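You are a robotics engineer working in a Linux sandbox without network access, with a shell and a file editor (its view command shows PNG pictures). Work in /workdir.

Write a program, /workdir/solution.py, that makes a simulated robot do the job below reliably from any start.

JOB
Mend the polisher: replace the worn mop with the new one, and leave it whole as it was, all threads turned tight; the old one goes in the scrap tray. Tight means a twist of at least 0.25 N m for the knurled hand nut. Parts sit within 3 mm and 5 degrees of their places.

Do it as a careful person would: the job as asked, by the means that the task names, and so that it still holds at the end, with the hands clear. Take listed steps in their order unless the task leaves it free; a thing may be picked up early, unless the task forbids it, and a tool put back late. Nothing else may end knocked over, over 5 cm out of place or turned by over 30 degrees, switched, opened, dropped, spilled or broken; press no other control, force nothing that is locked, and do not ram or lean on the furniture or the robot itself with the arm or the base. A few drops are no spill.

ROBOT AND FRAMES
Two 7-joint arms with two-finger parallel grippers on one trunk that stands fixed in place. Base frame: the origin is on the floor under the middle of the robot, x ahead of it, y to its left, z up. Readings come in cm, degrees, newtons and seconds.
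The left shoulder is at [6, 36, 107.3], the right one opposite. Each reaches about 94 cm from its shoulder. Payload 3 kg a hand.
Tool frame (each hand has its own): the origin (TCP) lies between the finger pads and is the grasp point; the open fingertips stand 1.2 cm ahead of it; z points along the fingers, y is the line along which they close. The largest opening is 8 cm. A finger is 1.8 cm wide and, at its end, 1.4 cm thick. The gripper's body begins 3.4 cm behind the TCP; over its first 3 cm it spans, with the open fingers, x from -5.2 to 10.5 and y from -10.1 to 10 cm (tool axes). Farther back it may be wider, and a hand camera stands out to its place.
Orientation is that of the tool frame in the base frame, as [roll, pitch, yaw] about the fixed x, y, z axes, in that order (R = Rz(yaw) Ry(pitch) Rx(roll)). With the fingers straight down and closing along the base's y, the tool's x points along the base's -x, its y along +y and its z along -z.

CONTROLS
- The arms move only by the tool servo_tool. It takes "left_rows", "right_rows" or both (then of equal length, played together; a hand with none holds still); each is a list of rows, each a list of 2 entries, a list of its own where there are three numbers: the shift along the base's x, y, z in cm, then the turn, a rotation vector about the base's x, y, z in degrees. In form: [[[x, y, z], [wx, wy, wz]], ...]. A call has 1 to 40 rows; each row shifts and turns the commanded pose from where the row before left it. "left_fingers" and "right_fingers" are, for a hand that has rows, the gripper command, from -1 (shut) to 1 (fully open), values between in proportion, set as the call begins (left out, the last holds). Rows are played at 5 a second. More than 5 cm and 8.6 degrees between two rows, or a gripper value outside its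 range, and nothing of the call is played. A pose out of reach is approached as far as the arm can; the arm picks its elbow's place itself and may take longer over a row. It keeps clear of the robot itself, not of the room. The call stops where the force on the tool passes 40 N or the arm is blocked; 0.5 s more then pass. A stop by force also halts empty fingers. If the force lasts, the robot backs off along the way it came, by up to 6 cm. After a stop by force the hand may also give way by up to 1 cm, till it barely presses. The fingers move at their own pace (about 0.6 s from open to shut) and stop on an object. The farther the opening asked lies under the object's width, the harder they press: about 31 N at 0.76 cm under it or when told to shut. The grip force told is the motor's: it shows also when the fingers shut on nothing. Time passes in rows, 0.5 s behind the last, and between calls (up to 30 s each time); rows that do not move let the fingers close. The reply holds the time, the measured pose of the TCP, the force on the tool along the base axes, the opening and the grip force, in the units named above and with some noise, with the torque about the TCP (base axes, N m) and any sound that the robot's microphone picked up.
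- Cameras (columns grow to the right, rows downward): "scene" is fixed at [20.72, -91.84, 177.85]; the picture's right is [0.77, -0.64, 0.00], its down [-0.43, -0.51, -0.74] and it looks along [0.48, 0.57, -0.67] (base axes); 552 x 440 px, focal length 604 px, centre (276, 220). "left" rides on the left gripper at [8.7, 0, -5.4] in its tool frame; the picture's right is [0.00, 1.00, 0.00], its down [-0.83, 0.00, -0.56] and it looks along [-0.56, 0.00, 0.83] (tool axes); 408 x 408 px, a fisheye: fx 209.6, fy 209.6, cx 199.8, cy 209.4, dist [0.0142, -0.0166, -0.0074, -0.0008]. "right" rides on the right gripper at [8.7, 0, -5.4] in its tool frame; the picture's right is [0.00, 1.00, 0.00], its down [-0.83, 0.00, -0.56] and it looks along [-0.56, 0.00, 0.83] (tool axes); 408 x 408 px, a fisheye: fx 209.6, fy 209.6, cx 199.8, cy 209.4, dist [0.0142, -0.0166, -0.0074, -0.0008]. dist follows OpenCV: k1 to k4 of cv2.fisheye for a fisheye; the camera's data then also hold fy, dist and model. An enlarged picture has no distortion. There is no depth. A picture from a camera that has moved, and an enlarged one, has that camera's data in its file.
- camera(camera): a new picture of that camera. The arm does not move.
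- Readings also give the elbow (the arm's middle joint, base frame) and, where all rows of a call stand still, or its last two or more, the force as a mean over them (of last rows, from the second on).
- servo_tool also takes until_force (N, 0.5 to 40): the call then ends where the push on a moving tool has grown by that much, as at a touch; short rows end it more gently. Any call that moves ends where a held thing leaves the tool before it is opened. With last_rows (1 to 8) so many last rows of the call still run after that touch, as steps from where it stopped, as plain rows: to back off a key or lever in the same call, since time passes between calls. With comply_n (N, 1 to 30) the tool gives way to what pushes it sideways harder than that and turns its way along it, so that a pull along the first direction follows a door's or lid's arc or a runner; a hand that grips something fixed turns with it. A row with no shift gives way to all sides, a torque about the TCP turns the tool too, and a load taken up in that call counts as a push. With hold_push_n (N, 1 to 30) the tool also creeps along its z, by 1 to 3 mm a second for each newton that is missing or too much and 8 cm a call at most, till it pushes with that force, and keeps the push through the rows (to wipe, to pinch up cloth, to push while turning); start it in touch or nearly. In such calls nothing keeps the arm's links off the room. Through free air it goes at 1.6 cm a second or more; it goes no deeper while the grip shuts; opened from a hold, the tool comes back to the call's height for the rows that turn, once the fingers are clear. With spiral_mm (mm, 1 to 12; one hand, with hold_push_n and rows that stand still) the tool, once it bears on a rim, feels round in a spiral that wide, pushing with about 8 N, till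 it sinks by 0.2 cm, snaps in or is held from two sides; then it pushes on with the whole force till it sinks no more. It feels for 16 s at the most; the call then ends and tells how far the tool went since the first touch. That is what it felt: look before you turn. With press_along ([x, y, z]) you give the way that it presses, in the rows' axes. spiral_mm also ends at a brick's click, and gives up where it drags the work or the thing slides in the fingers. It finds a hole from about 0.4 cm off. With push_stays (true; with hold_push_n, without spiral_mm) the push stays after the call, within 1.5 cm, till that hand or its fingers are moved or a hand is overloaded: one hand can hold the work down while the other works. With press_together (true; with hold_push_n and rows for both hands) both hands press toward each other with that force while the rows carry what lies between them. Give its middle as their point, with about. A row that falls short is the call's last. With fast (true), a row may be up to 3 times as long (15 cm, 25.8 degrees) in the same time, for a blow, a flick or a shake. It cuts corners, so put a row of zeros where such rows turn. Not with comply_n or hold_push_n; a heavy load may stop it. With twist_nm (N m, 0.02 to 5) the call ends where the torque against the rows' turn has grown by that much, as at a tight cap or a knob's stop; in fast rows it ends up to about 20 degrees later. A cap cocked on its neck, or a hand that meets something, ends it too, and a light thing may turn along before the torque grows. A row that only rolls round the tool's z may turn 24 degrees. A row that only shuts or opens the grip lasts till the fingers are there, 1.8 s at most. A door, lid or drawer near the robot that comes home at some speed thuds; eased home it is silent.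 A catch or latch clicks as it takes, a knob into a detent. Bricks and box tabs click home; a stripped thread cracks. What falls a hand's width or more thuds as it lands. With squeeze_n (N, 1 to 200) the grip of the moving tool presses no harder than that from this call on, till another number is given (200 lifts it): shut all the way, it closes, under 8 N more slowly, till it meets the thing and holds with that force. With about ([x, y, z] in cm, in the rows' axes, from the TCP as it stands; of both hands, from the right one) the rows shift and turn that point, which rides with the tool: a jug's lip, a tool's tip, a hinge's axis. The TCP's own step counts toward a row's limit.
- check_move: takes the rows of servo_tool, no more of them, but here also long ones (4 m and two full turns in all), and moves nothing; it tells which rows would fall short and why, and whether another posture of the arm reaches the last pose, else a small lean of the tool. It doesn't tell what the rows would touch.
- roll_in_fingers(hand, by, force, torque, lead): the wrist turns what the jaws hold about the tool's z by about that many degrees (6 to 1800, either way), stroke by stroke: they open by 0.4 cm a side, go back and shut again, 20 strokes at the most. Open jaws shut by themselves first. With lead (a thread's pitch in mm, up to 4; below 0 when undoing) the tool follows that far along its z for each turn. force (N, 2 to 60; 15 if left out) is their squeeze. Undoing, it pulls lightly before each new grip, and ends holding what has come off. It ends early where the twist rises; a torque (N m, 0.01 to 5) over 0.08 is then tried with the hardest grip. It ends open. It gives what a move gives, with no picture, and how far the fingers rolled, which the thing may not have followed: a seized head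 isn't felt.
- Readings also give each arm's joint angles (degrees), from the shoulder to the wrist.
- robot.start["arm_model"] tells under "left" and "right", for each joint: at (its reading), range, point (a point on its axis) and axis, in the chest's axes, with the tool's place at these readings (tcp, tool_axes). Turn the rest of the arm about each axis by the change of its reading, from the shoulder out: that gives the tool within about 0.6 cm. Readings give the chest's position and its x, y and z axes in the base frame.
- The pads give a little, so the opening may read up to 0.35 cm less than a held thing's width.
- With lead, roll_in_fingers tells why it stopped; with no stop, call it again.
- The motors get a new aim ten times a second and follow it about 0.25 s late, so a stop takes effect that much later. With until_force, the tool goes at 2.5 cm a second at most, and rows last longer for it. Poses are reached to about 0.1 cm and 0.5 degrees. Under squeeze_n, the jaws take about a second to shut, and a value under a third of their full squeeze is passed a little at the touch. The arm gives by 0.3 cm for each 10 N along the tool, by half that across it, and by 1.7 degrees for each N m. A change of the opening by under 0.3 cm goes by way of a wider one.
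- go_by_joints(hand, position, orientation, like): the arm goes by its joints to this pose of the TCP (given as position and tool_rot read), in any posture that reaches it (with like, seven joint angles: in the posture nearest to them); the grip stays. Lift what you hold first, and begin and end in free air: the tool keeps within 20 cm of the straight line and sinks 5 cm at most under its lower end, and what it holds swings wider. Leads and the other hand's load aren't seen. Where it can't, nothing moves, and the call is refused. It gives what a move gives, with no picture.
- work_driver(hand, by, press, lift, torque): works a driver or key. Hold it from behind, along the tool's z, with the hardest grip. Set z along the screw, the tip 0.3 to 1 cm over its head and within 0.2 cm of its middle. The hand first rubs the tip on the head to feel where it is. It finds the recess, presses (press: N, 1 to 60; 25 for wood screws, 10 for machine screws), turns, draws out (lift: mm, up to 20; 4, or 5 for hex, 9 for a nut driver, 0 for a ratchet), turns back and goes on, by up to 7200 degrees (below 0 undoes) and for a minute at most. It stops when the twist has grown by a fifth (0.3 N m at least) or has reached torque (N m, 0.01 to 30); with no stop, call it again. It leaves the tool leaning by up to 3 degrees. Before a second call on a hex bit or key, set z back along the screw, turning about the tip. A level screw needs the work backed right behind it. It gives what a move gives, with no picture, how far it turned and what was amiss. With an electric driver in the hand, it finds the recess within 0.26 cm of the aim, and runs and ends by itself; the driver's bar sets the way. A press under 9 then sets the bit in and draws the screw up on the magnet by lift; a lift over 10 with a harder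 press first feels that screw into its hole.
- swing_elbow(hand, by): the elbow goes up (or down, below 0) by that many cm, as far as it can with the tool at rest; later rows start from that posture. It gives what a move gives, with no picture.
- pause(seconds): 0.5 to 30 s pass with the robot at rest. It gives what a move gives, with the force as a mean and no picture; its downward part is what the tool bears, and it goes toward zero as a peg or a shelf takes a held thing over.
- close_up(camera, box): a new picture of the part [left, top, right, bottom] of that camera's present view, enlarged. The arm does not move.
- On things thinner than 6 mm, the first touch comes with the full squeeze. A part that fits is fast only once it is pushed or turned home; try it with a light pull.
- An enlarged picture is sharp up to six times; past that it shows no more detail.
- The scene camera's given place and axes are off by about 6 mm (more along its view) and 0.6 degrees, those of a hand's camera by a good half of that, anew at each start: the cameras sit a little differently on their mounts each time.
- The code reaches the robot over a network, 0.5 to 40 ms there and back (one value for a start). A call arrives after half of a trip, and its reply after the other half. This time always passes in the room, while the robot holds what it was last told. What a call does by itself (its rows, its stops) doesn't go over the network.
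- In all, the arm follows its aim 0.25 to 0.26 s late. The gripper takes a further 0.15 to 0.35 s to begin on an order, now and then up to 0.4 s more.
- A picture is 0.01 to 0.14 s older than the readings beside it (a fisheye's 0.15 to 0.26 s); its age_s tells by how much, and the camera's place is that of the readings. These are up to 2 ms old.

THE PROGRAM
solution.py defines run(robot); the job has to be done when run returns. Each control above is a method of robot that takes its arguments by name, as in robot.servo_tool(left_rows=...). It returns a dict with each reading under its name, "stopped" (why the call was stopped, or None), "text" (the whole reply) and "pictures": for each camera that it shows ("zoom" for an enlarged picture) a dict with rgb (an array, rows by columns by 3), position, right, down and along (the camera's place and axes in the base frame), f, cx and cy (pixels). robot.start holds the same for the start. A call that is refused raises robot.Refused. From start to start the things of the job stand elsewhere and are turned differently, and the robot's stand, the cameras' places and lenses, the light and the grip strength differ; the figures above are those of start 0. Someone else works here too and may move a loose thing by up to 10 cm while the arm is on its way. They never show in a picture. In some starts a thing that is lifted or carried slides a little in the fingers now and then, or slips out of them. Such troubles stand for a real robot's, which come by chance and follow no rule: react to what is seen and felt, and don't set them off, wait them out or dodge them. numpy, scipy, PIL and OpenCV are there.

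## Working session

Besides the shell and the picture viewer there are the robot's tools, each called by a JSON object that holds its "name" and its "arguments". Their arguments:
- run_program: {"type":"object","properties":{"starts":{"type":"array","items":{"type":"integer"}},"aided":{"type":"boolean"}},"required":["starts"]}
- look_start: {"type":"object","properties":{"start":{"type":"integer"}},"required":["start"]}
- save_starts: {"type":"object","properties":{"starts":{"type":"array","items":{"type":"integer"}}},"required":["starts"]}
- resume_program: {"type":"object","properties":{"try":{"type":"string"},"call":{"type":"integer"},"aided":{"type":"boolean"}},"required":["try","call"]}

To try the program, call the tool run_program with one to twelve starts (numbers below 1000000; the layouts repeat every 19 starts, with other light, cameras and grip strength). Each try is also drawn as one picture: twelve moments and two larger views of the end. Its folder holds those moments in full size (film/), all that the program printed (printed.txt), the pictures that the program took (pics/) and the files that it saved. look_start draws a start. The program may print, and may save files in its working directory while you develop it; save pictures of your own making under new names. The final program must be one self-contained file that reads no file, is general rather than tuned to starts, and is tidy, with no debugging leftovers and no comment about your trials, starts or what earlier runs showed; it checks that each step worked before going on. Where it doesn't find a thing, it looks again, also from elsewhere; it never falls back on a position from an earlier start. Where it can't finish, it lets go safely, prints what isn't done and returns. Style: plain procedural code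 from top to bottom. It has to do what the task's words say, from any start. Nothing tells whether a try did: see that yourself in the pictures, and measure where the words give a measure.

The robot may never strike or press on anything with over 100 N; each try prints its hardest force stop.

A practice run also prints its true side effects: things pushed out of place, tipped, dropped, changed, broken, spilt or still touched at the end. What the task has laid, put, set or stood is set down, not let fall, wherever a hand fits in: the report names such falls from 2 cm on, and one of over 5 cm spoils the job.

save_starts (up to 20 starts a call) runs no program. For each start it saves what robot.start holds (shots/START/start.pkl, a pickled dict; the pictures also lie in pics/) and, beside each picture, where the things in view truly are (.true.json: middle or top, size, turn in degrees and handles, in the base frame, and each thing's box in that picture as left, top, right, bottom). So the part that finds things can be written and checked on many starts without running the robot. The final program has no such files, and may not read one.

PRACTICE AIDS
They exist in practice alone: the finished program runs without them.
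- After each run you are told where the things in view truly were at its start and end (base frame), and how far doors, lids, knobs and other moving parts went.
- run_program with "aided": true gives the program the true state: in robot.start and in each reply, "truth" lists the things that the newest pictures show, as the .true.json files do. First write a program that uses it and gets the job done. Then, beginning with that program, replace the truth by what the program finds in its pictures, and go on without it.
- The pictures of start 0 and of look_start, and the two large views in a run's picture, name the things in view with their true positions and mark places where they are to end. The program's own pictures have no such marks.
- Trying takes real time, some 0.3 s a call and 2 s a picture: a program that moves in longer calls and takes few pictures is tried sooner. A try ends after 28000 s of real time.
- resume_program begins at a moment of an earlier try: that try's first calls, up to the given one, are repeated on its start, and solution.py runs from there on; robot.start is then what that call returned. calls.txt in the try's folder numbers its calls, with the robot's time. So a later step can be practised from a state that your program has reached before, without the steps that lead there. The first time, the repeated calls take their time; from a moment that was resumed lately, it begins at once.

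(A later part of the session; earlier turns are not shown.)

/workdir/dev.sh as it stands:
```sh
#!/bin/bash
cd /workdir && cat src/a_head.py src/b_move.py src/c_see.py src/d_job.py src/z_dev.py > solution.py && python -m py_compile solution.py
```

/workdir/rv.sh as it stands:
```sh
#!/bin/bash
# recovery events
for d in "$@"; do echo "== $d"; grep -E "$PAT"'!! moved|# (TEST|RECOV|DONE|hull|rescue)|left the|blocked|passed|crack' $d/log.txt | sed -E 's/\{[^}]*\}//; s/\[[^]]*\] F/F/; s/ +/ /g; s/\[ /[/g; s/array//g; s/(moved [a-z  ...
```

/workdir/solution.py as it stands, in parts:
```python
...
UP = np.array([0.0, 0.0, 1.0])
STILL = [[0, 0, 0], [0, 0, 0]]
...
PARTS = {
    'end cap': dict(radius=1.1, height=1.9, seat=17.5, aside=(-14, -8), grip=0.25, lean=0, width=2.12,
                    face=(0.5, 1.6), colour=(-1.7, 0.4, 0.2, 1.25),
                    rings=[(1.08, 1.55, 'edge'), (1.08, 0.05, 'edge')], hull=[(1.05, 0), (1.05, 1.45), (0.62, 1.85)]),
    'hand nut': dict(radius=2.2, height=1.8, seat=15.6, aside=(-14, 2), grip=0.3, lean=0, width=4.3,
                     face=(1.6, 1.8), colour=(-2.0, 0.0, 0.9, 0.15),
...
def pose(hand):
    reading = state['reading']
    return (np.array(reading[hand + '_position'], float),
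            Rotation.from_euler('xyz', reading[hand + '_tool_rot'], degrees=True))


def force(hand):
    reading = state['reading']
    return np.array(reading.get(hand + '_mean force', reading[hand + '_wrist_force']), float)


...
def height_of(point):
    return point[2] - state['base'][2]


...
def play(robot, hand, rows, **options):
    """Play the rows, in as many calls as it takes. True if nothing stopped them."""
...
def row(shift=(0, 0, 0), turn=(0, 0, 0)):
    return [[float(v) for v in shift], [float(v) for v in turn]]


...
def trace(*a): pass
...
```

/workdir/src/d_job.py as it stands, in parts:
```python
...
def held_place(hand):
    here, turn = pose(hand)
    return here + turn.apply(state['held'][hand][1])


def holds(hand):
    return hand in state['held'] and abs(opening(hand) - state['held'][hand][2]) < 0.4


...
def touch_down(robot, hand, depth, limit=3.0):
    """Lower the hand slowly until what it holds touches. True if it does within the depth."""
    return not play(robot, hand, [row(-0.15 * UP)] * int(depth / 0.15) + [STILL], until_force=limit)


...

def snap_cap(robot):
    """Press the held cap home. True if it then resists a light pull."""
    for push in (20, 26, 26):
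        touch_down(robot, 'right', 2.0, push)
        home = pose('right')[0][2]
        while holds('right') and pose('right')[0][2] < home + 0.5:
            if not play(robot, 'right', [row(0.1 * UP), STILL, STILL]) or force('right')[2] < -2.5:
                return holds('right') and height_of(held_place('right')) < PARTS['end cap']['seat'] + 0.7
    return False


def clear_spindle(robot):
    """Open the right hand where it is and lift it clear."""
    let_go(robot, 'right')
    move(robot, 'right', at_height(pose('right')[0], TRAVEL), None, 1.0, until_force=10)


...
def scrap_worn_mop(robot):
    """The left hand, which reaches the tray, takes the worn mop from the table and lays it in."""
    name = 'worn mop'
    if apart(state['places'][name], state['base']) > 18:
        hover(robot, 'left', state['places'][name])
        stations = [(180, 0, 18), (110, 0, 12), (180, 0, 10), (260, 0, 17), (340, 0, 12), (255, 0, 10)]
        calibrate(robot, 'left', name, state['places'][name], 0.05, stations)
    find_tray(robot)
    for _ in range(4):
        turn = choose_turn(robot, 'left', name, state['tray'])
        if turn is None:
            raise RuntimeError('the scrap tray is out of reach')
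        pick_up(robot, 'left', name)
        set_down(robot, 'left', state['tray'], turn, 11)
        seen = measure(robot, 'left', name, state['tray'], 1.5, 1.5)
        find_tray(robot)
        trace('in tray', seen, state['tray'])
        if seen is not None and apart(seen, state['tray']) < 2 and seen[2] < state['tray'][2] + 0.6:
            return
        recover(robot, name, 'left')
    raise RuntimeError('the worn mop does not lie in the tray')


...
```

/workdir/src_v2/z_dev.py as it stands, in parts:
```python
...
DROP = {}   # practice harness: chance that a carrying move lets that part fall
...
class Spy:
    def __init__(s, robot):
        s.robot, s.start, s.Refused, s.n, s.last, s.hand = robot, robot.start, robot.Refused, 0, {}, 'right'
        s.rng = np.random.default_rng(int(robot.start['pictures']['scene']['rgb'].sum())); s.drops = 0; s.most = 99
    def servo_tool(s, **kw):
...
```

```bash
cd /workdir && python - <<'E'
p='src/d_job.py'; s=open(p).read()
old=s[s.index("def snap_cap"):s.index("def clear_spindle")]
new='''def resists_pull(robot):
    """Draw the right hand up, little by little. True if a light pull builds up before the hand rises."""
    start = pose('right')[0][2]
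    for _ in range(50):
        play(robot, 'right', [row(0.06 * UP), STILL, STILL])
        if pose('right')[0][2] > start + 0.2 or not holds('right'):
            break
        if force('right')[2] < -2:
            return True
    return False


def snap_cap(robot):
    """Press the held cap home and try it. A pull can ease it out of its catch, so a press comes last."""
    for push in (20, 20, 26, 26):
        touch_down(robot, 'right', 1.8, push)
        if resists_pull(robot):
            touch_down(robot, 'right', 1.4, push)
            trace('cap', height_of(held_place('right')) - PARTS['end cap']['seat'])
            return holds('right') and height_of(held_place('right')) < PARTS['end cap']['seat'] + 0.5
    return False


'''
s=s.replace(old,new)
s=s.replace("[(180, 0, 18), (110, 0, 12), (180, 0, 10), (260, 0, 17), (340, 0, 12), (255, 0, 10)]","[(180, 0, 18), (250, 0, 12), (180, 0, 10), (100, 0, 17), (20, 0, 12), (105, 0, 10)]")
open(p,'w').write(s)
E
./dev.sh; cat >> solution.py <<'E'
DROP.update({'end cap': 0.12, 'hand nut': 0.12, 'clamp flange': 0.1, 'cotton mop': 0.1, 'spacer': 0.2, 'worn mop': 0.08, 'new mop': 0.1})
E
sed -i 's/s.most = 99/s.most = 3/' solution.py; cat > cap.sh <<'E'
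#!/bin/bash
for d in "$@"; do echo "$d: $(tac $d/log.txt | sed '/# held end cap/q' | tac | sed -n "/until_force': 20/,/fingers/p" | python3 -c "
import sys,re
o=[]
for l in sys.stdin:
    m=re.match(r'\d+ r [\d.]+ \[[^]]*, ([\d.]+)\] \[[^]]*\] F \[[^]]*, ([-\d.]+)\]',l)
    if m: o.append(m[1][1:]+':'+str(round(float(m[2])))+('S' if 'stopped' in l else '')+(' <'+l.split('heard:')[1].strip()+'>' if 'heard' in l else ''))
print(' '.join(o if len(o)<9 else o[:2]+['..']+[x for x in o[2:-5] if '<' in x]+o[-5:]))")"; done
E
chmod +x cap.sh
```

```text
(no output)
```

{"name": "run_program", "arguments": {"starts": [112,113,114,115,116,117,118,119,120,121,122,123], "aided": true}}

```text
start 112: the program ran to its end; ended at 1542 s after 943 calls; force stops 0; side effects: none; picture: runs/026_start112/film.png
truly, at the start (base frame, cm): new mop middle [77.6, -27.8, 75.6], turned -23.0 degrees; cotton mop middle [78.5, -14.0, 86.8], turned -90.0 degrees; clamp flange middle [78.5, -14.0, 89.0], turned -90.0 degrees; knurled hand nut middle [78.5, -14.0, 90.5], turned -90.0 degrees; end cap middle [78.5, -14.0, 92.4], turned -90.0 degrees; worn mop middle [78.5, -14.0, 81.6], turned -90.0 degrees; scrap tray top [84.5, 28.0, 74.4], turned -90.0 degrees
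truly, at the end (base frame, cm): clamp flange middle [78.6, -14.0, 79.4], turned -90.0 degrees; new mop middle [78.5, -14.0, 81.6], turned -19.0 degrees; spacer middle [78.5, -14.0, 84.2], turned -88.0 degrees; cotton mop middle [78.5, -14.0, 86.8], turned -90.0 degrees; clamp flange middle [78.5, -14.1, 89.0], turned -120.0 degrees; knurled hand nut middle [78.5, -14.0, 90.5], turned -129.0 degrees; end cap middle [78.5, -14.0, 92.4], turned -42.0 degrees; worn mop middle [84.8, 27.9, 76.0], turned -56.0 degrees; scrap tray top [84.5, 28.0, 74.4], turned -90.0 degrees
The polisher is mended.

start 113: the program ran to its end; ended at 1309 s after 696 calls; force stops 0; side effects: none; picture: runs/026_start113/film.png
truly, at the start (base frame, cm): new mop middle [70.2, -38.4, 75.6], turned 136.0 degrees; cotton mop middle [78.5, -19.0, 86.8], turned -90.0 degrees; clamp flange middle [78.5, -19.0, 89.0], turned -90.0 degrees; knurled hand nut middle [78.5, -19.0, 90.5], turned -90.0 degrees; end cap middle [78.5, -19.0, 92.4], turned -90.0 degrees; worn mop middle [78.5, -19.0, 81.6], turned -90.0 degrees; scrap tray top [84.5, 23.0, 74.4], turned -90.0 degrees
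truly, at the end (base frame, cm): clamp flange middle [78.4, -19.0, 79.4], turned -90.0 degrees; new mop middle [78.5, -19.0, 81.6], turned 172.0 degrees; spacer middle [78.5, -19.0, 84.2], turned -116.0 degrees; cotton mop middle [78.4, -19.0, 86.8], turned -91.0 degrees; clamp flange middle [78.6, -19.0, 89.0], turned -90.0 degrees; knurled hand nut middle [78.5, -19.0, 90.5], turned -129.0 degrees; end cap middle [78.5, -19.0, 92.4], turned -28.0 degrees; worn mop middle [84.8, 22.6, 76.0], turned -46.0 degrees; scrap tray top [84.5, 23.0, 74.4], turned -90.0 degrees
The polisher is mended.

start 114: the program ran to its end; ended at 1085 s after 752 calls; force stops 0; side effects: none; picture: runs/026_start114/film.png
truly, at the start (base frame, cm): new mop middle [78.3, -36.8, 75.6], turned 16.0 degrees; cotton mop middle [78.5, -19.0, 86.8], turned -90.0 degrees; clamp flange middle [78.5, -19.0, 89.0], turned -90.0 degrees; knurled hand nut middle [78.5, -19.0, 90.5], turned -90.0 degrees; end cap middle [78.5, -19.0, 92.4], turned -90.0 degrees; worn mop middle [78.5, -19.0, 81.6], turned -90.0 degrees; scrap tray top [84.5, 23.0, 74.4], turned -90.0 degrees
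truly, at the end (base frame, cm): new mop middle [78.3, -36.8, 75.6], turned 16.0 degrees; spacer middle [82.9, -49.1, 75.0], turned -75.0 degrees; cotton mop middle [66.3, -51.0, 75.6], turned -117.0 degrees; clamp flange middle [62.5, -36.8, 74.6], turned -90.0 degrees; knurled hand nut middle [64.3, -17.0, 74.9], turned -89.0 degrees; end cap middle [64.5, -26.9, 74.9], turned -90.0 degrees; worn mop middle [78.5, -19.0, 81.6], turned -90.0 degrees; scrap tray top [84.5, 23.0, 74.4], turned -90.0 degrees
Stopped: the spacer could not be stood up. Not done: take off the spacer, take off the worn mop, lay the worn mop in the tray, put on the new mop, put on the spacer, put on the cotton mop, put on the clamp flange, put on the hand nut, put on the end cap.

start 115: the program ran to its end; ended at 1381 s after 881 calls; force stops 0; side effects: none; picture: runs/026_start115/film.png
truly, at the start (base frame, cm): new mop middle [91.4, -34.7, 75.6], turned -147.0 degrees; cotton mop middle [78.5, -19.0, 86.8], turned -90.0 degrees; clamp flange middle [78.5, -19.0, 89.0], turned -90.0 degrees; knurled hand nut middle [78.5, -19.0, 90.5], turned -90.0 degrees; end cap middle [78.5, -19.0, 92.4], turned -90.0 degrees; worn mop middle [78.5, -19.0, 81.6], turned -90.0 degrees; scrap tray top [84.5, 23.0, 74.4], turned -90.0 degrees
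truly, at the end (base frame, cm): clamp flange middle [78.5, -19.0, 79.4], turned -90.0 degrees; new mop middle [78.6, -19.0, 81.6], turned -124.0 degrees; spacer middle [82.6, -45.2, 75.0], turned 62.0 degrees; cotton mop middle [68.6, -51.0, 75.6], turned -118.0 degrees; clamp flange middle [64.5, -37.1, 74.6], turned -90.0 degrees; knurled hand nut middle [64.5, -17.0, 74.9], turned -89.0 degrees; end cap middle [64.5, -27.1, 74.9], turned -90.0 degrees; worn mop middle [84.9, 22.9, 76.0], turned -67.0 degrees; scrap tray top [84.5, 23.0, 74.4], turned -90.0 degrees
Stopped: the spacer could not be stood up. Not done: put on the spacer, put on the cotton mop, put on the clamp flange, put on the hand nut, put on the end cap.

start 116: the program ran to its end; ended at 1000 s after 747 calls; force stops 0; side effects: none; picture: runs/026_start116/film.png
truly, at the start (base frame, cm): new mop middle [83.0, -34.0, 75.6], turned 14.0 degrees; cotton mop middle [78.5, -19.0, 86.8], turned -90.0 degrees; clamp flange middle [78.5, -19.0, 89.0], turned -90.0 degrees; knurled hand nut middle [78.5, -19.0, 90.5], turned -90.0 degrees; end cap middle [78.5, -19.0, 92.4], turned -90.0 degrees; worn mop middle [78.5, -19.0, 81.6], turned -90.0 degrees; scrap tray top [84.5, 23.0, 74.4], turned -90.0 degrees
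truly, at the end (base frame, cm): clamp flange middle [78.5, -19.0, 79.4], turned -90.0 degrees; new mop middle [96.2, -57.8, 75.6], turned 43.0 degrees; spacer middle [80.4, -47.4, 75.0], turned -60.0 degrees; cotton mop middle [68.5, -51.2, 75.6], turned -116.0 degrees; clamp flange middle [64.5, -37.1, 74.6], turned -90.0 degrees; knurled hand nut middle [64.5, -17.2, 74.9], turned -88.0 degrees; end cap middle [64.6, -27.1, 74.9], turned -90.0 degrees; worn mop middle [84.7, 22.8, 76.0], turned -47.0 degrees; scrap tray top [84.5, 23.0, 74.4], turned -90.0 degrees
Stopped: the new mop lies where no hand gets at it. Not done: put on the new mop, put on the spacer, put on the cotton mop, put on the clamp flange, put on the hand nut, put on the end cap.

start 117: the program ran to its end; ended at 1981 s after 2445 calls; force stops 0; side effects: ph sisal was dropped, not set down; picture: runs/026_start117/film.png
truly, at the start (base frame, cm): new mop middle [84.5, -40.7, 75.6], turned 43.0 degrees; cotton mop middle [78.5, -19.0, 86.8], turned -90.0 degrees; clamp flange middle [78.5, -19.0, 89.0], turned -90.0 degrees; knurled hand nut middle [78.5, -19.0, 90.5], turned -90.0 degrees; end cap middle [78.5, -19.0, 92.4], turned -90.0 degrees; worn mop middle [78.5, -19.0, 81.6], turned -90.0 degrees; scrap tray top [84.5, 23.0, 74.4], turned -90.0 degrees
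truly, at the end (base frame, cm): clamp flange middle [78.5, -19.0, 79.4], turned -90.0 degrees; new mop middle [78.5, -19.0, 81.6], turned -95.0 degrees; spacer middle [83.0, -58.5, 75.0], turned 15.0 degrees; cotton mop middle [66.2, -51.0, 75.6], turned -119.0 degrees; clamp flange middle [64.5, -36.9, 74.6], turned -93.0 degrees; knurled hand nut middle [64.5, -16.9, 74.9], turned -96.0 degrees; end cap middle [64.5, -26.9, 74.9], turned -90.0 degrees; worn mop middle [84.7, 22.6, 76.0], turned -67.0 degrees; scrap tray top [84.5, 23.0, 74.4], turned -90.0 degrees
Stopped: the spacer could not be stood up. Not done: put on the spacer, put on the cotton mop, put on the clamp flange, put on the hand nut, put on the end cap.

start 118: the program ran to its end; ended at 1191 s after 554 calls; force stops 0; side effects: none; picture: runs/026_start118/film.png
truly, at the start (base frame, cm): new mop middle [79.4, -37.0, 75.6], turned 48.0 degrees; cotton mop middle [78.5, -14.0, 86.8], turned -90.0 degrees; clamp flange middle [78.5, -14.0, 89.0], turned -90.0 degrees; knurled hand nut middle [78.5, -14.0, 90.5], turned -90.0 degrees; end cap middle [78.5, -14.0, 92.4], turned -90.0 degrees; worn mop middle [78.5, -14.0, 81.6], turned -90.0 degrees; scrap tray top [84.5, 28.0, 74.4], turned -90.0 degrees
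truly, at the end (base frame, cm): clamp flange middle [78.5, -14.0, 79.4], turned -90.0 degrees; new mop middle [78.6, -14.0, 81.6], turned 62.0 degrees; spacer middle [78.5, -14.0, 84.2], turned -83.0 degrees; cotton mop middle [78.6, -14.0, 86.8], turned -89.0 degrees; clamp flange middle [78.5, -14.0, 89.0], turned -114.0 degrees; knurled hand nut middle [78.5, -14.0, 90.5], turned -129.0 degrees; end cap middle [78.5, -14.0, 92.4], turned -90.0 degrees; worn mop middle [84.7, 28.0, 76.0], turned -77.0 degrees; scrap tray top [84.5, 28.0, 74.4], turned -90.0 degrees
The polisher is mended.

start 119: the program ran to its end; ended at 129 s after 109 calls; force stops 0; side effects: none; picture: runs/026_start119/film.png
truly, at the start (base frame, cm): new mop middle [79.5, -35.8, 75.6], turned -87.0 degrees; cotton mop middle [78.5, -14.0, 86.8], turned -90.0 degrees; clamp flange middle [78.5, -14.0, 89.0], turned -90.0 degrees; knurled hand nut middle [78.5, -14.0, 90.5], turned -90.0 degrees; end cap middle [78.5, -14.0, 92.4], turned -90.0 degrees; worn mop middle [78.5, -14.0, 81.6], turned -90.0 degrees; scrap tray top [84.5, 28.0, 74.4], turned -90.0 degrees; scrap tray middle [84.5, 28.0, 75.2], turned -90.0 degrees
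truly, at the end (base frame, cm): new mop middle [79.5, -35.8, 75.6], turned -87.0 degrees; cotton mop middle [78.5, -14.0, 86.8], turned -90.0 degrees; clamp flange middle [78.5, -14.0, 89.0], turned -90.0 degrees; knurled hand nut middle [78.5, -14.0, 90.5], turned -90.0 degrees; end cap middle [71.6, -18.0, 74.9], turned -90.0 degrees; worn mop middle [78.5, -14.0, 81.6], turned -90.0 degrees; scrap tray top [84.5, 28.0, 74.4], turned -90.0 degrees
Stopped: the end cap lies where no hand gets at it. Not done: take off the end cap, take off the hand nut, take off the clamp flange, take off the cotton mop, take off the spacer, take off the worn mop, lay the worn mop in the tray, put on the new mop, put on the spacer, put on the cotton mop, put on the clamp flange, put on the hand nut, put on the end cap.

start 120: the program ran to its end; ended at 1281 s after 605 calls; force stops 0; side effects: none; picture: runs/026_start120/film.png
truly, at the start (base frame, cm): new mop middle [84.0, -43.5, 75.6], turned -153.0 degrees; cotton mop middle [78.5, -19.0, 86.8], turned -90.0 degrees; clamp flange middle [78.5, -19.0, 89.0], turned -90.0 degrees; knurled hand nut middle [78.5, -19.0, 90.5], turned -90.0 degrees; end cap middle [78.5, -19.0, 92.4], turned -90.0 degrees; worn mop middle [78.5, -19.0, 81.6], turned -90.0 degrees; scrap tray top [84.5, 23.0, 74.4], turned -90.0 degrees
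truly, at the end (base frame, cm): clamp flange middle [78.5, -19.0, 79.4], turned -90.0 degrees; new mop middle [78.5, -19.0, 81.6], turned -134.0 degrees; cotton mop middle [78.5, -19.0, 86.8], turned -91.0 degrees; clamp flange middle [78.5, -19.0, 89.0], turned -91.0 degrees; knurled hand nut middle [78.5, -19.0, 90.5], turned -136.0 degrees; end cap middle [78.5, -19.0, 92.4], turned -89.0 degrees; worn mop middle [84.9, 22.7, 76.0], turned -66.0 degrees; scrap tray top [84.5, 23.0, 74.4], turned -90.0 degrees
The polisher is mended.

start 121: the program ran to its end; ended at 1144 s after 740 calls; force stops 0; side effects: none; picture: runs/026_start121/film.png
truly, at the start (base frame, cm): new mop middle [81.4, -31.8, 75.6], turned -49.0 degrees; cotton mop middle [78.5, -14.0, 86.8], turned -90.0 degrees; clamp flange middle [78.5, -14.0, 89.0], turned -90.0 degrees; knurled hand nut middle [78.5, -14.0, 90.5], turned -90.0 degrees; end cap middle [78.5, -14.0, 92.4], turned -90.0 degrees; worn mop middle [78.5, -14.0, 81.6], turned -90.0 degrees; scrap tray top [84.5, 28.0, 74.4], turned -90.0 degrees
truly, at the end (base frame, cm): new mop middle [81.4, -31.8, 75.6], turned -49.0 degrees; spacer middle [82.6, -52.2, 75.0], turned 154.0 degrees; cotton mop middle [68.6, -46.0, 75.6], turned -116.0 degrees; clamp flange middle [66.3, -31.5, 74.6], turned -89.0 degrees; knurled hand nut middle [64.5, -12.3, 74.9], turned -89.0 degrees; end cap middle [64.4, -22.2, 74.9], turned -90.0 degrees; worn mop middle [78.5, -14.0, 81.6], turned -90.0 degrees; scrap tray top [84.5, 28.0, 74.4], turned -90.0 degrees
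Stopped: the spacer could not be stood up. Not done: take off the spacer, take off the worn mop, lay the worn mop in the tray, put on the new mop, put on the spacer, put on the cotton mop, put on the clamp flange, put on the hand nut, put on the end cap.

start 122: the program ran to its end; ended at 1194 s after 807 calls; force stops 0; side effects: none; picture: runs/026_start122/film.png
truly, at the start (base frame, cm): new mop middle [81.4, -37.2, 75.6], turned -83.0 degrees; cotton mop middle [78.5, -19.0, 86.8], turned -90.0 degrees; clamp flange middle [78.5, -19.0, 89.0], turned -90.0 degrees; knurled hand nut middle [78.5, -19.0, 90.5], turned -90.0 degrees; end cap middle [78.5, -19.0, 92.4], turned -90.0 degrees; worn mop middle [78.5, -19.0, 81.6], turned -90.0 degrees; scrap tray top [84.5, 23.0, 74.4], turned -90.0 degrees; scrap tray middle [84.5, 23.0, 75.2], turned -90.0 degrees
truly, at the end (base frame, cm): new mop middle [81.4, -37.2, 75.6], turned -83.0 degrees; spacer middle [77.1, -53.4, 75.0], turned -61.0 degrees; cotton mop middle [68.7, -51.0, 75.6], turned -118.0 degrees; clamp flange middle [64.5, -37.1, 74.6], turned -90.0 degrees; knurled hand nut middle [64.6, -17.0, 74.9], turned -89.0 degrees; end cap middle [64.6, -27.2, 74.9], turned -90.0 degrees; worn mop middle [78.5, -19.0, 81.6], turned -91.0 degrees; scrap tray top [84.5, 23.0, 74.4], turned -90.0 degrees
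Stopped: the spacer could not be stood up. Not done: take off the spacer, take off the worn mop, lay the worn mop in the tray, put on the new mop, put on the spacer, put on the cotton mop, put on the clamp flange, put on the hand nut, put on the end cap.

start 123: the program ran to its end; ended at 1280 s after 591 calls; force stops 0; side effects: none; picture: runs/026_start123/film.png
truly, at the start (base frame, cm): new mop middle [89.5, -33.8, 75.6], turned -14.0 degrees; cotton mop middle [78.5, -19.0, 86.8], turned -90.0 degrees; clamp flange middle [78.5, -19.0, 89.0], turned -90.0 degrees; knurled hand nut middle [78.5, -19.0, 90.5], turned -90.0 degrees; end cap middle [78.5, -19.0, 92.4], turned -90.0 degrees; worn mop middle [78.5, -19.0, 81.6], turned -90.0 degrees; scrap tray top [84.5, 23.0, 74.4], turned -90.0 degrees
truly, at the end (base frame, cm): clamp flange middle [78.6, -19.0, 79.4], turned -91.0 degrees; new mop middle [78.6, -19.0, 81.6], turned -2.0 degrees; spacer middle [78.6, -19.0, 84.2], turned -92.0 degrees; cotton mop middle [78.5, -19.0, 86.8], turned 101.0 degrees; clamp flange middle [78.5, -19.1, 89.0], turned -90.0 degrees; knurled hand nut middle [78.5, -19.0, 90.5], turned -130.0 degrees; end cap middle [78.5, -19.0, 92.4], turned -90.0 degrees; worn mop middle [84.8, 22.7, 76.0], turned -66.0 degrees; scrap tray top [84.5, 23.0, 74.4], turned -90.0 degrees
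The polisher is mended.
```

```bash
cd /workdir && ./rv.sh runs/026_start{114,115,121,122} | cut -c1-125 | awk '/^==/{n=0} n++<13'; ./cap.sh runs/026_start{112,113,118,120,123}
```

```text
== runs/026_start114
# TEST DROP spacer
 !! moved spacer  [81.2 -44.4 75. ] tilt 0
# hull spacer [81.29 -44.24 74.65 0.13] 0 0.02
# rescue spacer right [81.29 -44.24 74.65] [0. 0. 1.] 90.0 0 0 [82.41 -52.94 73.97]
# hull spacer [82.46 -52.66 74.67 -0.13] 0 0.02
# rescue spacer right [82.46 -52.66 74.67] [0. 0. 1.] 90.0 0 0 [82.41 -52.94 73.97]
# hull spacer [82.43 -52.82 74.64 -0.39] 0 0.03
# rescue spacer right [82.43 -52.82 74.64] [0. 0. 1.] 90.0 0 0 [82.41 -52.94 73.97]
# hull spacer [82.53 -52.74 74.64 -0.13] 0 0.03
# rescue spacer right [82.53 -52.74 74.64] [0. 0. 1.] 90.0 0 0 [82.41 -52.94 73.97]
433 r 775.6 [82.67, -52.84, 81.27]: the held thing left the tool
 !! moved spacer  [82.4 -52.7 75. ] tilt 0
== runs/026_start115
 !! moved cotton mop  [78.5 -19. 86.8] tilt 0
147 r 400.9 [77.83, -21.52, 98.66]: the held thing left the tool
 !! moved spacer  [82.9 -45.2 75. ] tilt 1
# TEST DROP spacer
 !! moved spacer  [82.5 -45.1 75. ] tilt 0
# hull spacer [82.75 -45.21 74.73 0.12] 0 0.02
# rescue spacer right [82.75 -45.21 74.73] [0. 0. 1.] 90.0 0 0 [82.61 -45.1 74.04]
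# TEST DROP spacer
 !! moved spacer  [82.6 -44.9 75. ] tilt 0
# hull spacer [82.82 -44.97 74.76 0.13] 0 0.02
# rescue spacer right [82.82 -44.97 74.76] [0. 0. 1.] 90.0 0 0 [82.61 -45.1 74.04]
# hull spacer [82.86 -45.31 74.74 0.13] 0 0.02
== runs/026_start121
# TEST DROP clamp flange
 !! moved clamp flange  [66.3 -31.5 74.6] tilt 0
# TEST DROP spacer
 !! moved spacer  [82. -31.9 78.2] tilt 0
# hull spacer [82.05 -32.12 77.93 0.14] 0 0.01
# rescue spacer right [82.05 -32.12 77.93] [0. 0. 1.] 90.0 0 0 [84.47 -46.17 74.04]
# TEST DROP spacer
 !! moved spacer  [82.3 -32. 78.2] tilt 0
# hull spacer [82.37 -32.19 77.89 0.02] 0 0.02
# rescue spacer right [82.37 -32.19 77.89] [0. 0. 1.] 90.0 0 0 [84.47 -46.17 74.04]
# hull spacer [84.64 -46.67 74.69 0.13] 0 0.02
# rescue spacer right [84.64 -46.67 74.69] [0. 0. 1.] 30.0 25 25 [84.47 -46.17 74.04]
== runs/026_start122
# hull spacer [78.62 -19.02 84.2 0.39] 0 0.03
214 r 505.8 [84.23, -51.37, 82.59]: the held thing left the tool
 !! moved spacer  [88.9 -48.7 75. ] tilt 180
# hull spacer [89.17 -48.78 74.66 -0.13] 0 0.02
# rescue spacer right [89.17 -48.78 74.66] [0. 0. 1.] 180.0 -20 -20 [84.59 -51.09 74.06]
# TEST DROP spacer
 !! moved spacer  [84.4 -53.8 75.6] tilt 93
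# hull spacer [84.64 -53.85 75.11 4.69] 1.57 0.04
# rescue spacer right [84.64 -53.85 75.11] [-0.03 -1. 0. ] 88.56 -15 50 [84.59 -53.09 74.06]
 !! moved spacer  [84.4 -53.1 75. ] tilt 0
# hull spacer [84.67 -53.19 74.7 0.13] 0 0.02
# rescue spacer right [84.67 -53.19 74.7 ] [0. 0. 1.] 150.0 -20 -20 [84.59 -53.09 74.06]
runs/026_start112: 2.93:0S <snap> 2.93:0 2.93:-2 2.92:1S 2.95:0
runs/026_start113: 3.0:15 <snap> 3.0:16 .. 2.97:0 2.98:-2 2.98:-3 2.97:1S 2.89:1
runs/026_start118: 3.02:17 <snap> 3.02:17 .. 3.0:-1 3.0:-1 3.0:-3 2.99:0S 2.98:0
runs/026_start120: 2.88:17 <snap> 2.88:18 .. 2.89:-1 2.89:-1 2.89:-3 2.88:18 2.87:0
runs/026_start123: 2.87:16 <snap> 2.86:16 .. 2.87:-1 2.87:-1 2.87:-3 2.87:3S 2.81:0
```

```bash
cd /workdir && ./rv.sh runs/026_start{116,117,119,123} | cut -c1-125 | awk '/^==/{n=0} n++<16'
```

```text
== runs/026_start116
# TEST DROP end cap
 !! moved end cap  [64.6 -27.1 75. ] tilt 0
# hull end cap [64.65 -27.22 74.99 -0. ] 0 0.03
# TEST DROP spacer
 !! moved spacer  [84.6 -49.1 75. ] tilt 0
# hull spacer [84.78 -49.21 74.7 0.13] 0 0.02
# rescue spacer right [84.78 -49.21 74.7 ] [0. 0. 1.] 30.0 25 25 [84.53 -49.14 74.03]
 !! moved spacer  [83.4 -48. 75. ] tilt 0
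# hull spacer [83.56 -48.16 74.71 0.13] 0 0.02
# rescue spacer right [83.56 -48.16 74.71] [0. 0. 1.] 270.0 25 25 [84.53 -49.14 74.03]
 !! moved spacer  [80.4 -47.4 75. ] tilt 0
# hull spacer [80.57 -47.54 74.79 -0.14] 0 0.02
# TEST DROP new mop
 !! moved new mop  [96.2 -57.8 75.6] tilt 180
== runs/026_start117
121 r 354.1 [78.37, -18.87, 98.55]: the held thing left the tool
 !! moved clamp flange  [78.5 -19. 89. ] tilt 0
# hull spacer [78.4 -18.9 84.14 0.13] 0 0.03
351 r 716.6 [83.89, -40.95, 98.54]: the held thing left the tool
 !! moved new mop  [83. -39.8 75.6] tilt 0
# TEST DROP new mop
 !! moved new mop  [81.8 -34.3 75.6] tilt 0
# rescue new mop right [81.55 -34.08 75.41] [0. 0. 1.] 90.0 0 0 [74.32 -64.91 74.01]
 !! moved new mop  [75.3 -64.7 75.6] tilt 0
# rescue new mop right [75.02 -64.6 75.61] [0. 0. 1.] 90.0 0 0 [74.32 -64.91 74.01]
# rescue new mop right [74.09 -64.79 75.61] [0. 0. 1.] 90.0 0 0 [74.32 -64.91 74.01]
# rescue new mop right [74.15 -64.79 75.61] [0. 0. 1.] 90.0 0 0 [74.32 -64.91 74.01]
# TEST DROP new mop
 !! moved new mop  [74.3 -65. 75.6] tilt 0
# rescue new mop right [73.99 -64.9 75.49] [0. 0. 1.] 90.0 0 0 [74.32 -64.91 74.01]
== runs/026_start119
# TEST DROP end cap
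 !! moved end cap  [71.6 -18. 74.9] tilt 0
# hull end cap [71.82 -18.01 75.03 -0.1 ] 0 0.03
== runs/026_start123
# TEST DROP clamp flange
 !! moved clamp flange  [64.5 -37.3 74.6] tilt 0
# TEST DROP cotton mop
 !! moved cotton mop  [72.1 -37. 76.2] tilt 7
# rescue cotton mop right [72.2 -37.13 76.08] [0. 0. 1.] 90.0 0 0 [66.62 -51.16 74.05]
 !! moved cotton mop  [66.8 -51.5 75.6] tilt 0
# TEST DROP worn mop
 !! moved worn mop  [72.4 2.9 75.6] tilt 0
 !! moved spacer  [82.8 -49.3 75. ] tilt 0
```

```bash
cd /workdir && echo "023 (short way):"; grep -h -A12 '# hull spacer' runs/023_start*/log.txt | grep -E '# hull spacer|# turn spacer|out of reach|# rescue' | cut -c1-90 | head -8; echo "026:"; grep -m1 -A12 '# hull spacer' runs/026_start114/log.txt | cut -c1-80; echo; ./rv.sh runs/026_start117 | tail -n +17 | grep -v -E 'spacer' | cut -c1-120 | head; grep -n -E '# (seated|held) new mop|# spiral' runs/026_start117/log.txt | cut -c1-200
```

```text
023 (short way):
# hull spacer [ 80.27 -44.92  74.76  -0.13] 0 0.03 [0.49 0.49 2.79 2.84 2.93 2.78 2.79 2.8
# turn spacer [ 80.27 -44.92  74.03] [180.   -50.    53.15] 1.34
# hull spacer [ 81.18 -55.09  74.64   0.13] 0 0.03 [0.59 0.59 2.63 2.65 2.81 2.67 2.63 2.6
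357 out of reach
# turn spacer [ 81.18 -55.09  74.  ] [180.   -50.     5.75] 0.93
# turn spacer [ 78.49 -19.15  83.2 ] [180.   -50.    73.09] 2.0
360 out of reach
# turn spacer [ 81.18 -55.09  74.  ] [180.   -50.     5.75] 0.93
026:
# hull spacer [ 81.29 -44.24  74.65   0.13] 0 0.02 [0.54 0.54 2.73 2.7  2.91 2.7
206 r 485.8 [80.41, -44.27, 100.55] [179.9, 0.0, -180.0] F [0.3, 0.4, 0.0] Tz -0
207 r 486.7 [80.59, -44.19, 100.36] [180.0, 0.0, -180.0] F [0.0, 0.4, -0.3] Tz 0
208 r 487.6 [80.53, -44.14, 100.52] [180.0, 0.0, -180.0] F [0.5, -0.4, 0.3] Tz -
209 out of reach
210 r 490.5 [64.55, -18.63, 100.55] [180.0, 0.0, -180.0] F [0.4, -0.1, 0.2] Tz 0
211 r 491.4 [64.43, -19.02, 100.39] [180.0, 0.0, -180.0] F [-0.5, 0.4, -0.1] Tz 
212 r 492.3 [64.38, -19.03, 100.54] [180.0, 0.0, -180.0] F [0.3, -0.4, 0.2] Tz 0
# turn spacer [ 82.41 -52.94  73.97] [180.  -50.   27.5] 2.0
214 r 495.4 [79.17, -52.18, 100.2] [180.0, 0.0, -180.0] F [0.6, -0.9, 0.6] Tz -0
215 r 496.3 [79.27, -52.18, 100.54] [180.0, 0.0, -180.0] F [0.5, 0.3, -1.0] Tz 0
216 r 497.2 [79.2, -52.27, 100.55] [180.0, 0.0, -180.0] F [0.4, -0.9, 0.2] Tz 0.
# turn spacer [ 82.41 -52.94  73.97] [-180.    0.  -90.] 2.0

 !! moved new mop  [74. -65. 75.6] tilt 0
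# rescue new mop right [74.2 -64.75 75.61] [0. 0. 1.] 90.0 0 0 [74.32 -64.91 74.01]
# rescue new mop right [74.03 -64.78 75.61] [0. 0. 1.] 90.0 0 0 [74.32 -64.91 74.01]
 !! moved new mop  [68. -64.6 75.6] tilt 0
1919 r 1314.7 [81.77, -54.84, 98.51]: the held thing left the tool
2438 r 1970.8 [80.16, -58.65, 87.24]: the held thing left the tool
1996:# held new mop [-0.17  0.12  0.08]
2010:# seated new mop [0.19 0.   0.07]
```

```bash
cd /workdir && grep -n 'out of reach' runs/026_start117/log.txt | wc -l; sed -n '1985,2022p' runs/026_start117/log.txt | grep -v 'out of reach' | sed -E "s/q7 [-0-9.]+//; s/Tz [-0-9.]+//" | cut -c1-165; grep -n -B6 -A3 '^1919 ' runs/026_start117/log.txt | grep -v 'out of reach' | sed -E "s/q7 [-0-9.]+//; s/Tz [-0-9.]+//" | cut -c1-175
```

```text
1270
1881 r 1242.9 [67.47, -64.77, 79.63] [179.9, -60.1, 35.4] F [-0.1, -0.1, -0.4]  w 5.81 0.1  {'rows': 7, 'until_force': 8} 
1882 r 1244.8 [67.38, -64.74, 77.6] [179.9, -60.1, 35.4] F [0.0, 1.1, -0.3]  w 5.81 0.1  {'rows': 7, 'until_force': 6} 
1883 r 1245.8 [67.48, -64.75, 77.61] [-179.7, -59.6, 34.7] F [0.1, -0.5, 0.7]  w 5.81 0.1  {'rows': 2, 'until_force': 6} 
1884 r 1248.1 [67.48, -64.75, 77.64] [-180.0, -59.7, 34.9] F [-0.22, -0.12, -0.03]  w 3.47 28.2  {'rows': 7, 'fingers': -1.0} 
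1885 r 1249.4 [67.49, -64.72, 79.06] [-179.9, -59.7, 34.9] F [0.4, -0.7, -1.0]  w 3.47 28.3  {'rows': 4} 
1886 r 1252.2 [67.57, -64.81, 98.46] [-179.9, -59.7, 34.8] F [0.0, 0.4, -1.5]  w 3.47 28.0  {'rows': 11} 
1887 r 1257.7 [78.12, -19.45, 98.56] [-179.7, -60.3, 72.8] F [0.7, -0.2, -0.3]  w 3.47 28.1  {'rows': 25} 
1888 r 1258.6 [78.2, -19.3, 97.8] [179.4, -59.7, 74.1] F [0.6, 0.4, -0.8]  w 3.47 27.7  {'rows': 2} 
1889 r 1259.6 [78.2, -19.37, 97.88] [-179.6, -59.7, 73.3] F [1.0, -0.1, -1.3]  w 3.47 27.8  {'rows': 2} 
1890 close_up right
# measure new mop [ 78.14 -18.82  94.33] [-0.17  0.12  0.08] 0.48 0.51
# held new mop [-0.17  0.12  0.08]
1891 r 1261.5 [78.13, -19.5, 96.54] [-179.6, -59.7, 73.2] F [0.08, -0.02, -1.18]  w 3.47 27.9  {'rows': 6, 'until_force': 5} 
1892 r 1263.2 [78.18, -19.38, 96.52] [-179.6, -59.7, 73.3] F [-0.28, -0.19, -0.96]  w 3.47 28.4  {'rows': 6, 'until_force': 5} 
1893 r 1264.7 [78.18, -19.34, 96.1] [-179.6, -59.7, 73.3] F [0.03, -0.33, -0.81]  w 3.47 28.4  {'rows': 5, 'until_force': 6} 
1894 r 1266.3 [78.18, -19.35, 95.79] [-179.6, -59.7, 73.3] F [0.1, -0.17, -0.91]  w 3.47 27.8  {'rows': 5, 'until_force': 6} 
1895 r 1268.6 [78.16, -19.4, 94.31] [-179.8, -60.1, 73.1] F [-0.48, -0.05, -0.89]  w 3.47 28.2  {'rows': 9, 'until_force': 10} 
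1896 r 1270.9 [78.26, -19.44, 92.84] [179.6, -60.0, 73.6] F [2.29, -0.99, 1.62]  w 3.47 27.6  {'rows': 9, 'until_force': 10} 
1897 r 1273.3 [78.3, -19.48, 91.28] [179.8, -60.0, 73.3] F [3.71, -0.46, 0.06]  w 3.47 28.4  {'rows': 9, 'until_force': 10} 
1898 r 1275.6 [78.3, -19.45, 89.78] [-179.8, -60.0, 73.1] F [1.09, -0.21, -0.88]  w 3.47 27.9  {'rows': 9, 'until_force': 10} 
1899 r 1277.9 [78.3, -19.47, 88.41] [180.0, -60.1, 73.2] F [3.51, -0.45, 0.46]  w 3.47 28.2  {'rows': 9, 'until_force': 10} 
1900 r 1280.3 [78.33, -19.44, 86.75] [-179.8, -60.1, 73.1] F [0.09, 0.02, -1.17]  w 3.47 28.1  {'rows': 9, 'until_force': 10} 
1901 r 1282.6 [78.3, -19.47, 85.32] [-180.0, -60.1, 73.2] F [2.41, -0.23, 0.22]  w 3.47 28.1  {'rows': 9, 'until_force': 10} 
1902 r 1285.0 [78.31, -19.42, 83.87] [-179.8, -60.0, 73.1] F [0.04, -0.39, -1.07]  w 3.47 27.6  {'rows': 9, 'until_force': 10} 
1903 r 1286.5 [78.36, -19.42, 83.63] [-179.8, -60.1, 73.1] F [-0.8, 0.5, -0.7]  w 3.47 28.3  {'rows': 11, 'until_force': 6} stopped in row 5 (right hand): the force 
# seated new mop [0.19 0.   0.07]
1904 r 1288.6 [78.3, -19.43, 83.62] [-179.9, -60.1, 73.1] F [0.08, 0.07, 0.03]  w 7.98 0.1  {'rows': 4, 'fingers': 1.0} 
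1905 r 1295.3 [78.27, -19.44, 98.52] [-179.9, -60.1, 73.1] F [-0.5, 0.4, -0.1]  w 7.98 0.0  {'rows': 16, 'until_force': 10} 
1906 close_up right
# measure new mop [ 78.25 -18.91  80.01] [-0.07  0.    0.  ] 0.64 0.99
# turn spacer [ 78.32 -18.91  83.21] [180.  -50.   73.3] 2.0
# turn spacer [ 82.12 -54.77  74.01] [180.   -50.    16.15] 2.0
1909 r 1298.2 [81.73, -54.98, 98.49] [-179.6, -49.8, 16.0] F [-0.1, 1.2, -0.5]  w 7.98 0.0  {'rows': 10} 
1910 r 1299.8 [81.66, -54.79, 83.26] [179.9, -50.0, 16.4] F [-0.6, 0.0, 0.0]  w 7.98 0.0  {'rows': 5} 
1911 r 1300.7 [81.71, -54.87, 83.25] [179.9, -50.0, 15.9] F [-0.8, 0.3, -0.2]  w 7.98 0.1  {'rows': 2} 
1912 close_up right
# measure spacer [ 82.1  -54.77  74.01] [-0.02  0.    0.  ] 0.66 0.99
1913 r 1302.5 [81.71, -54.87, 83.26] [179.9, -50.0, 15.9] F [0.1, 0.05, 0.21]  w 5.39 0.1  {'rows': 4, 'fingers': 0.3624999999999998} 
2022-1913 r 1302.5 [81.71, -54.87, 83.26] [179.9, -50.0, 15.9] F [0.1, 0.05, 0.21]  w 5.39 0.1  {'rows': 4, 'fingers': 0.3624999999999998} 
2023-1914 r 1305.2 [81.75, -54.89, 78.26] [179.9, -50.0, 16.4] F [0.3, -0.6, -0.7]  w 5.39 0.0  {'rows': 6, 'until_force': 8} 
2024-1915 r 1307.0 [81.72, -54.88, 76.25] [-180.0, -50.0, 15.9] F [0.3, -1.0, 0.2]  w 5.39 0.0  {'rows': 6, 'until_force': 6} 
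2025-1916 r 1307.9 [81.73, -54.88, 76.27] [179.9, -50.0, 16.5] F [0.1, 0.5, -0.5]  w 5.39 0.1  {'rows': 2, 'until_force': 6} 
2026-1917 r 1310.2 [81.69, -54.96, 76.28] [179.9, -50.0, 16.5] F [0.07, 0.09, 0.56]  w 3.02 27.7  {'rows': 7, 'fingers': -1.0} 
2027-1918 r 1311.6 [81.72, -54.87, 77.8] [179.9, -50.0, 16.5] F [-0.1, 0.2, -0.3]  w 3.02 28.1  {'rows': 4} 
2028:1919 r 1314.7 [81.77, -54.84, 98.51] [179.9, -50.1, 16.3] F [-0.3, 1.1, 0.4]  w 0.0 21.1  {'rows': 12} stopped in row 12 (right hand): the held thing left the tool; the c
2029-   !! moved spacer [ 82.3 -54.7  76.5] -> [ 81.  -59.2  75. ] tilt 0 yaw -154.0
2030-1920 r 1316.6 [81.77, -54.84, 98.5] [179.9, -50.1, 16.3] F [-0.07, -0.04, 0.05]  w 7.92 0.0  {'rows': 4, 'fingers': 1.0} 
2031-1921 r 1317.6 [81.77, -54.84, 98.5] [179.9, -50.1, 16.3] F [0.5, 0.4, 0.0]  w 7.92 0.1  {'rows': 2, 'until_force': 10} 
```

```bash
cd /workdir && grep -n -B4 -A8 '^351 ' runs/026_start117/log.txt | grep -v 'out of reach' | sed -E "s/q7 [-0-9.]+//; s/Tz [-0-9.]+//" | cut -c1-175; grep -n 'new mop' runs/026_start117/log.txt | grep -v -E 'spot|rescue' | tail -22 | cut -c1-130
```

```text
407-347 r 709.0 [84.14, -40.89, 77.61] [-179.9, -59.9, 56.4] F [0.5, -0.5, 0.5]  w 5.8 0.0  {'rows': 7, 'until_force': 6} 
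408-348 r 709.9 [83.99, -41.05, 77.62] [179.1, -60.0, 57.7] F [0.2, 0.1, 0.5]  w 5.8 0.0  {'rows': 2, 'until_force': 6} 
409-349 r 712.4 [83.99, -41.05, 77.61] [179.0, -60.1, 57.8] F [-0.16, 0.0, 0.04]  w 3.44 28.5  {'rows': 7, 'fingers': -1.0} 
410-350 r 713.8 [83.96, -41.05, 79.1] [179.1, -60.0, 57.7] F [0.0, -0.1, -0.1]  w 3.44 28.1  {'rows': 4} 
411:351 r 716.6 [83.89, -40.95, 98.54] [179.1, -60.0, 57.7] F [0.2, -0.1, -0.2]  w 0.0 21.3  {'rows': 11} stopped in row 11 (right hand): the held thing left the tool; the com
412-   !! moved new mop [ 84.2 -40.6  77.1] -> [ 83.  -39.8  75.6] tilt 0 yaw 40.0
413-352 r 718.6 [83.89, -40.95, 98.53] [179.1, -60.0, 57.7] F [-0.14, 0.16, 0.04]  w 7.99 0.0  {'rows': 4, 'fingers': 1.0} 
414-353 r 719.5 [83.89, -40.94, 98.53] [179.1, -60.0, 57.7] F [0.4, 0.1, -0.5]  w 7.99 0.0  {'rows': 2, 'until_force': 10} 
415-354 r 720.5 [83.9, -40.94, 100.5] [179.1, -60.0, 57.7] F [0.2, -0.2, 0.1]  w 7.99 0.0  {'rows': 2} 
416-355 r 722.9 [82.4, -38.63, 100.42] [179.3, -39.6, 98.8] F [0.4, 0.2, 0.2]  w 7.99 0.1  {'rows': 24} 
417-# fell short [ 79.89 -33.95 100.51] [ 82.4  -38.63 100.42]
418-356 camera right
419-# spot new mop [ 82.59 -39.35  74.01] 0.61
1312:# measure new mop [ 73.99 -64.9   73.89] [ 0.18  0.05 -0.12] 0.6 1.0
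1499:# turn new mop [ 74.32 -64.91  74.01] [180.   -60.    37.07] 2.0
1503:# turn new mop [ 74.32 -64.91  74.01] [-180.    0.  -90.] 2.0
1513:   !! moved new mop [ 74.3 -65.   75.6] -> [ 74.  -65.   75.6] tilt 0 yaw -135.0
1523:# set down new mop True [ 0.11 -0.04 -0.1 ]
1536:# measure new mop [ 74.2  -64.75  74.01] [0.17 0.09 0.  ] 0.59 1.0
1723:# turn new mop [ 74.32 -64.91  74.01] [180.   -60.    37.07] 2.0
1727:# turn new mop [ 74.32 -64.91  74.01] [-180.    0.  -90.] 2.0
1746:# set down new mop True [-0.01 -0.11  0.03]
1759:# measure new mop [ 74.03 -64.78  74.01] [0.12 0.14 0.  ] 0.6 1.0
1946:# turn new mop [ 74.32 -64.91  74.01] [180.   -60.    37.07] 2.0
1950:# turn new mop [ 74.32 -64.91  74.01] [-180.    0.  -90.] 2.0
1957:   !! moved new mop [ 74.3 -64.9  75.6] -> [ 68.  -64.6  75.6] tilt 0 yaw -134.0
1973:# measure new mop [ 67.78 -64.55  74.01] [ 0.15 -0.17  0.  ] 0.59 1.0
1976:# turn new mop [ 67.78 -64.55  74.01] [180.  -60.   35.2] 2.0
1977:# turn new mop [ 78.32 -18.91  80.01] [180.  -60.   73.3] 2.0
1978:# turn new mop [ 67.78 -64.55  74.01] [180.  -60.   35.2] 2.0
1983:# measure new mop [ 67.85 -64.5   74.01] [0.07 0.05 0.  ] 0.58 1.0
1995:# measure new mop [ 78.14 -18.82  94.33] [-0.17  0.12  0.08] 0.48 0.51
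1996:# held new mop [-0.17  0.12  0.08]
2010:# seated new mop [0.19 0.   0.07]
2014:# measure new mop [ 78.25 -18.91  80.01] [-0.07  0.    0.  ] 0.64 0.99
```

```bash
cd /workdir && grep -n -E '# set down (worn|new) mop|# in tray' runs/026_start117/log.txt | cut -c1-100 | head -12; for s in 117 123 116; do echo == $s; grep -B1 -A2 -E 'TEST DROP (new|worn) mop' runs/026_start$s/log.txt | sed -E "s/q7 [-0-9.]+//; s/F \[[^]]*\] Tz [-0-9.]+//" | cut -c1-140; done; ./rv.sh runs/023_start{1,5,6,7,8,9,16,24} | grep -E '==|TEST' | tr '\n' ' ' | sed 's/# TEST DROP//g'
```

```text
316:# set down worn mop True [ 0.02 -0.03  0.08]
380:# set down worn mop True [0.08 0.05 0.  ]
393:# in tray [84.8  22.36 74.41] [84.78 22.65 74.41]
633:# set down new mop True [ 0.1   0.09 -0.18]
858:# set down new mop True [ 0.02 -0.01  0.52]
1081:# set down new mop True [ 0.08 -0.05  0.02]
1300:# set down new mop False [-0.1   0.16 21.01]
1523:# set down new mop True [ 0.11 -0.04 -0.1 ]
1746:# set down new mop True [-0.01 -0.11  0.03]
== 117
378 r 748.1 [82.1, -38.17, 98.66] [179.5, -60.0, 58.8]  w 3.43 27.6  {'rows': 1} 
# TEST DROP new mop
379 r 749.8 [80.9, -32.64, 98.49] [179.5, -60.0, 63.5]  w 8.0 0.0  {'rows': 3, 'fingers': 1.0}  heard: thud
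   !! moved new mop [ 82.3 -37.8  96.3] -> [ 81.8 -34.3  75.6] tilt 0 yaw 45.0
--
1207 r 1019.5 [74.2, -64.82, 92.77] [179.9, 0.0, 90.1]  w 3.48 28.1  {'rows': 8} 
# TEST DROP new mop
1208 r 1020.6 [74.21, -64.77, 98.46] [179.8, 0.0, 90.1]  w 8.01 0.1  {'rows': 3, 'fingers': 1.0}  heard: thud
   !! moved new mop [ 74.2 -64.9  90.9] -> [ 74.3 -65.   75.6] tilt 0 yaw -135.0
== 123
251 r 587.1 [72.68, 2.45, 96.83] [-179.9, -59.9, 79.9]  w 3.44 37.9  {'rows': 1} 
# TEST DROP worn mop
252 r 588.7 [72.61, 2.4, 91.47] [180.0, -59.7, 80.1]  w 7.97 0.0  {'rows': 3, 'fingers': 1.0}  heard: thud
   !! moved worn mop [72.8  3.  94.9] -> [72.4  2.9 75.6] tilt 0 yaw -84.0
== 116
558 r 936.2 [80.17, -25.21, 98.43] [179.9, -60.1, 68.6]  w 3.46 33.7  {'rows': 5} 
# TEST DROP new mop
559 r 937.9 [78.52, -19.44, 98.43] [179.8, -60.1, 72.8]  w 7.97 0.0  {'rows': 3, 'fingers': 1.0} 
   !! moved new mop [ 80.4 -24.7  96.4] -> [ 96.2 -57.8  75.6] tilt 180 yaw 43.0
== runs/023_start1  end cap  spacer  worn mop == runs/023_start5  end cap  clamp flange  spacer == runs/023_start6  clamp flange  spacer  worn mop == runs/023_start7  end cap  cotton mop  spacer == runs/023_start8  end cap  cotton mop  spacer == runs/023_start9  end cap == runs/023_start16  cotton mop  spacer  spacer == runs/023_start24  hand nut  cotton mop  worn mop 
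```

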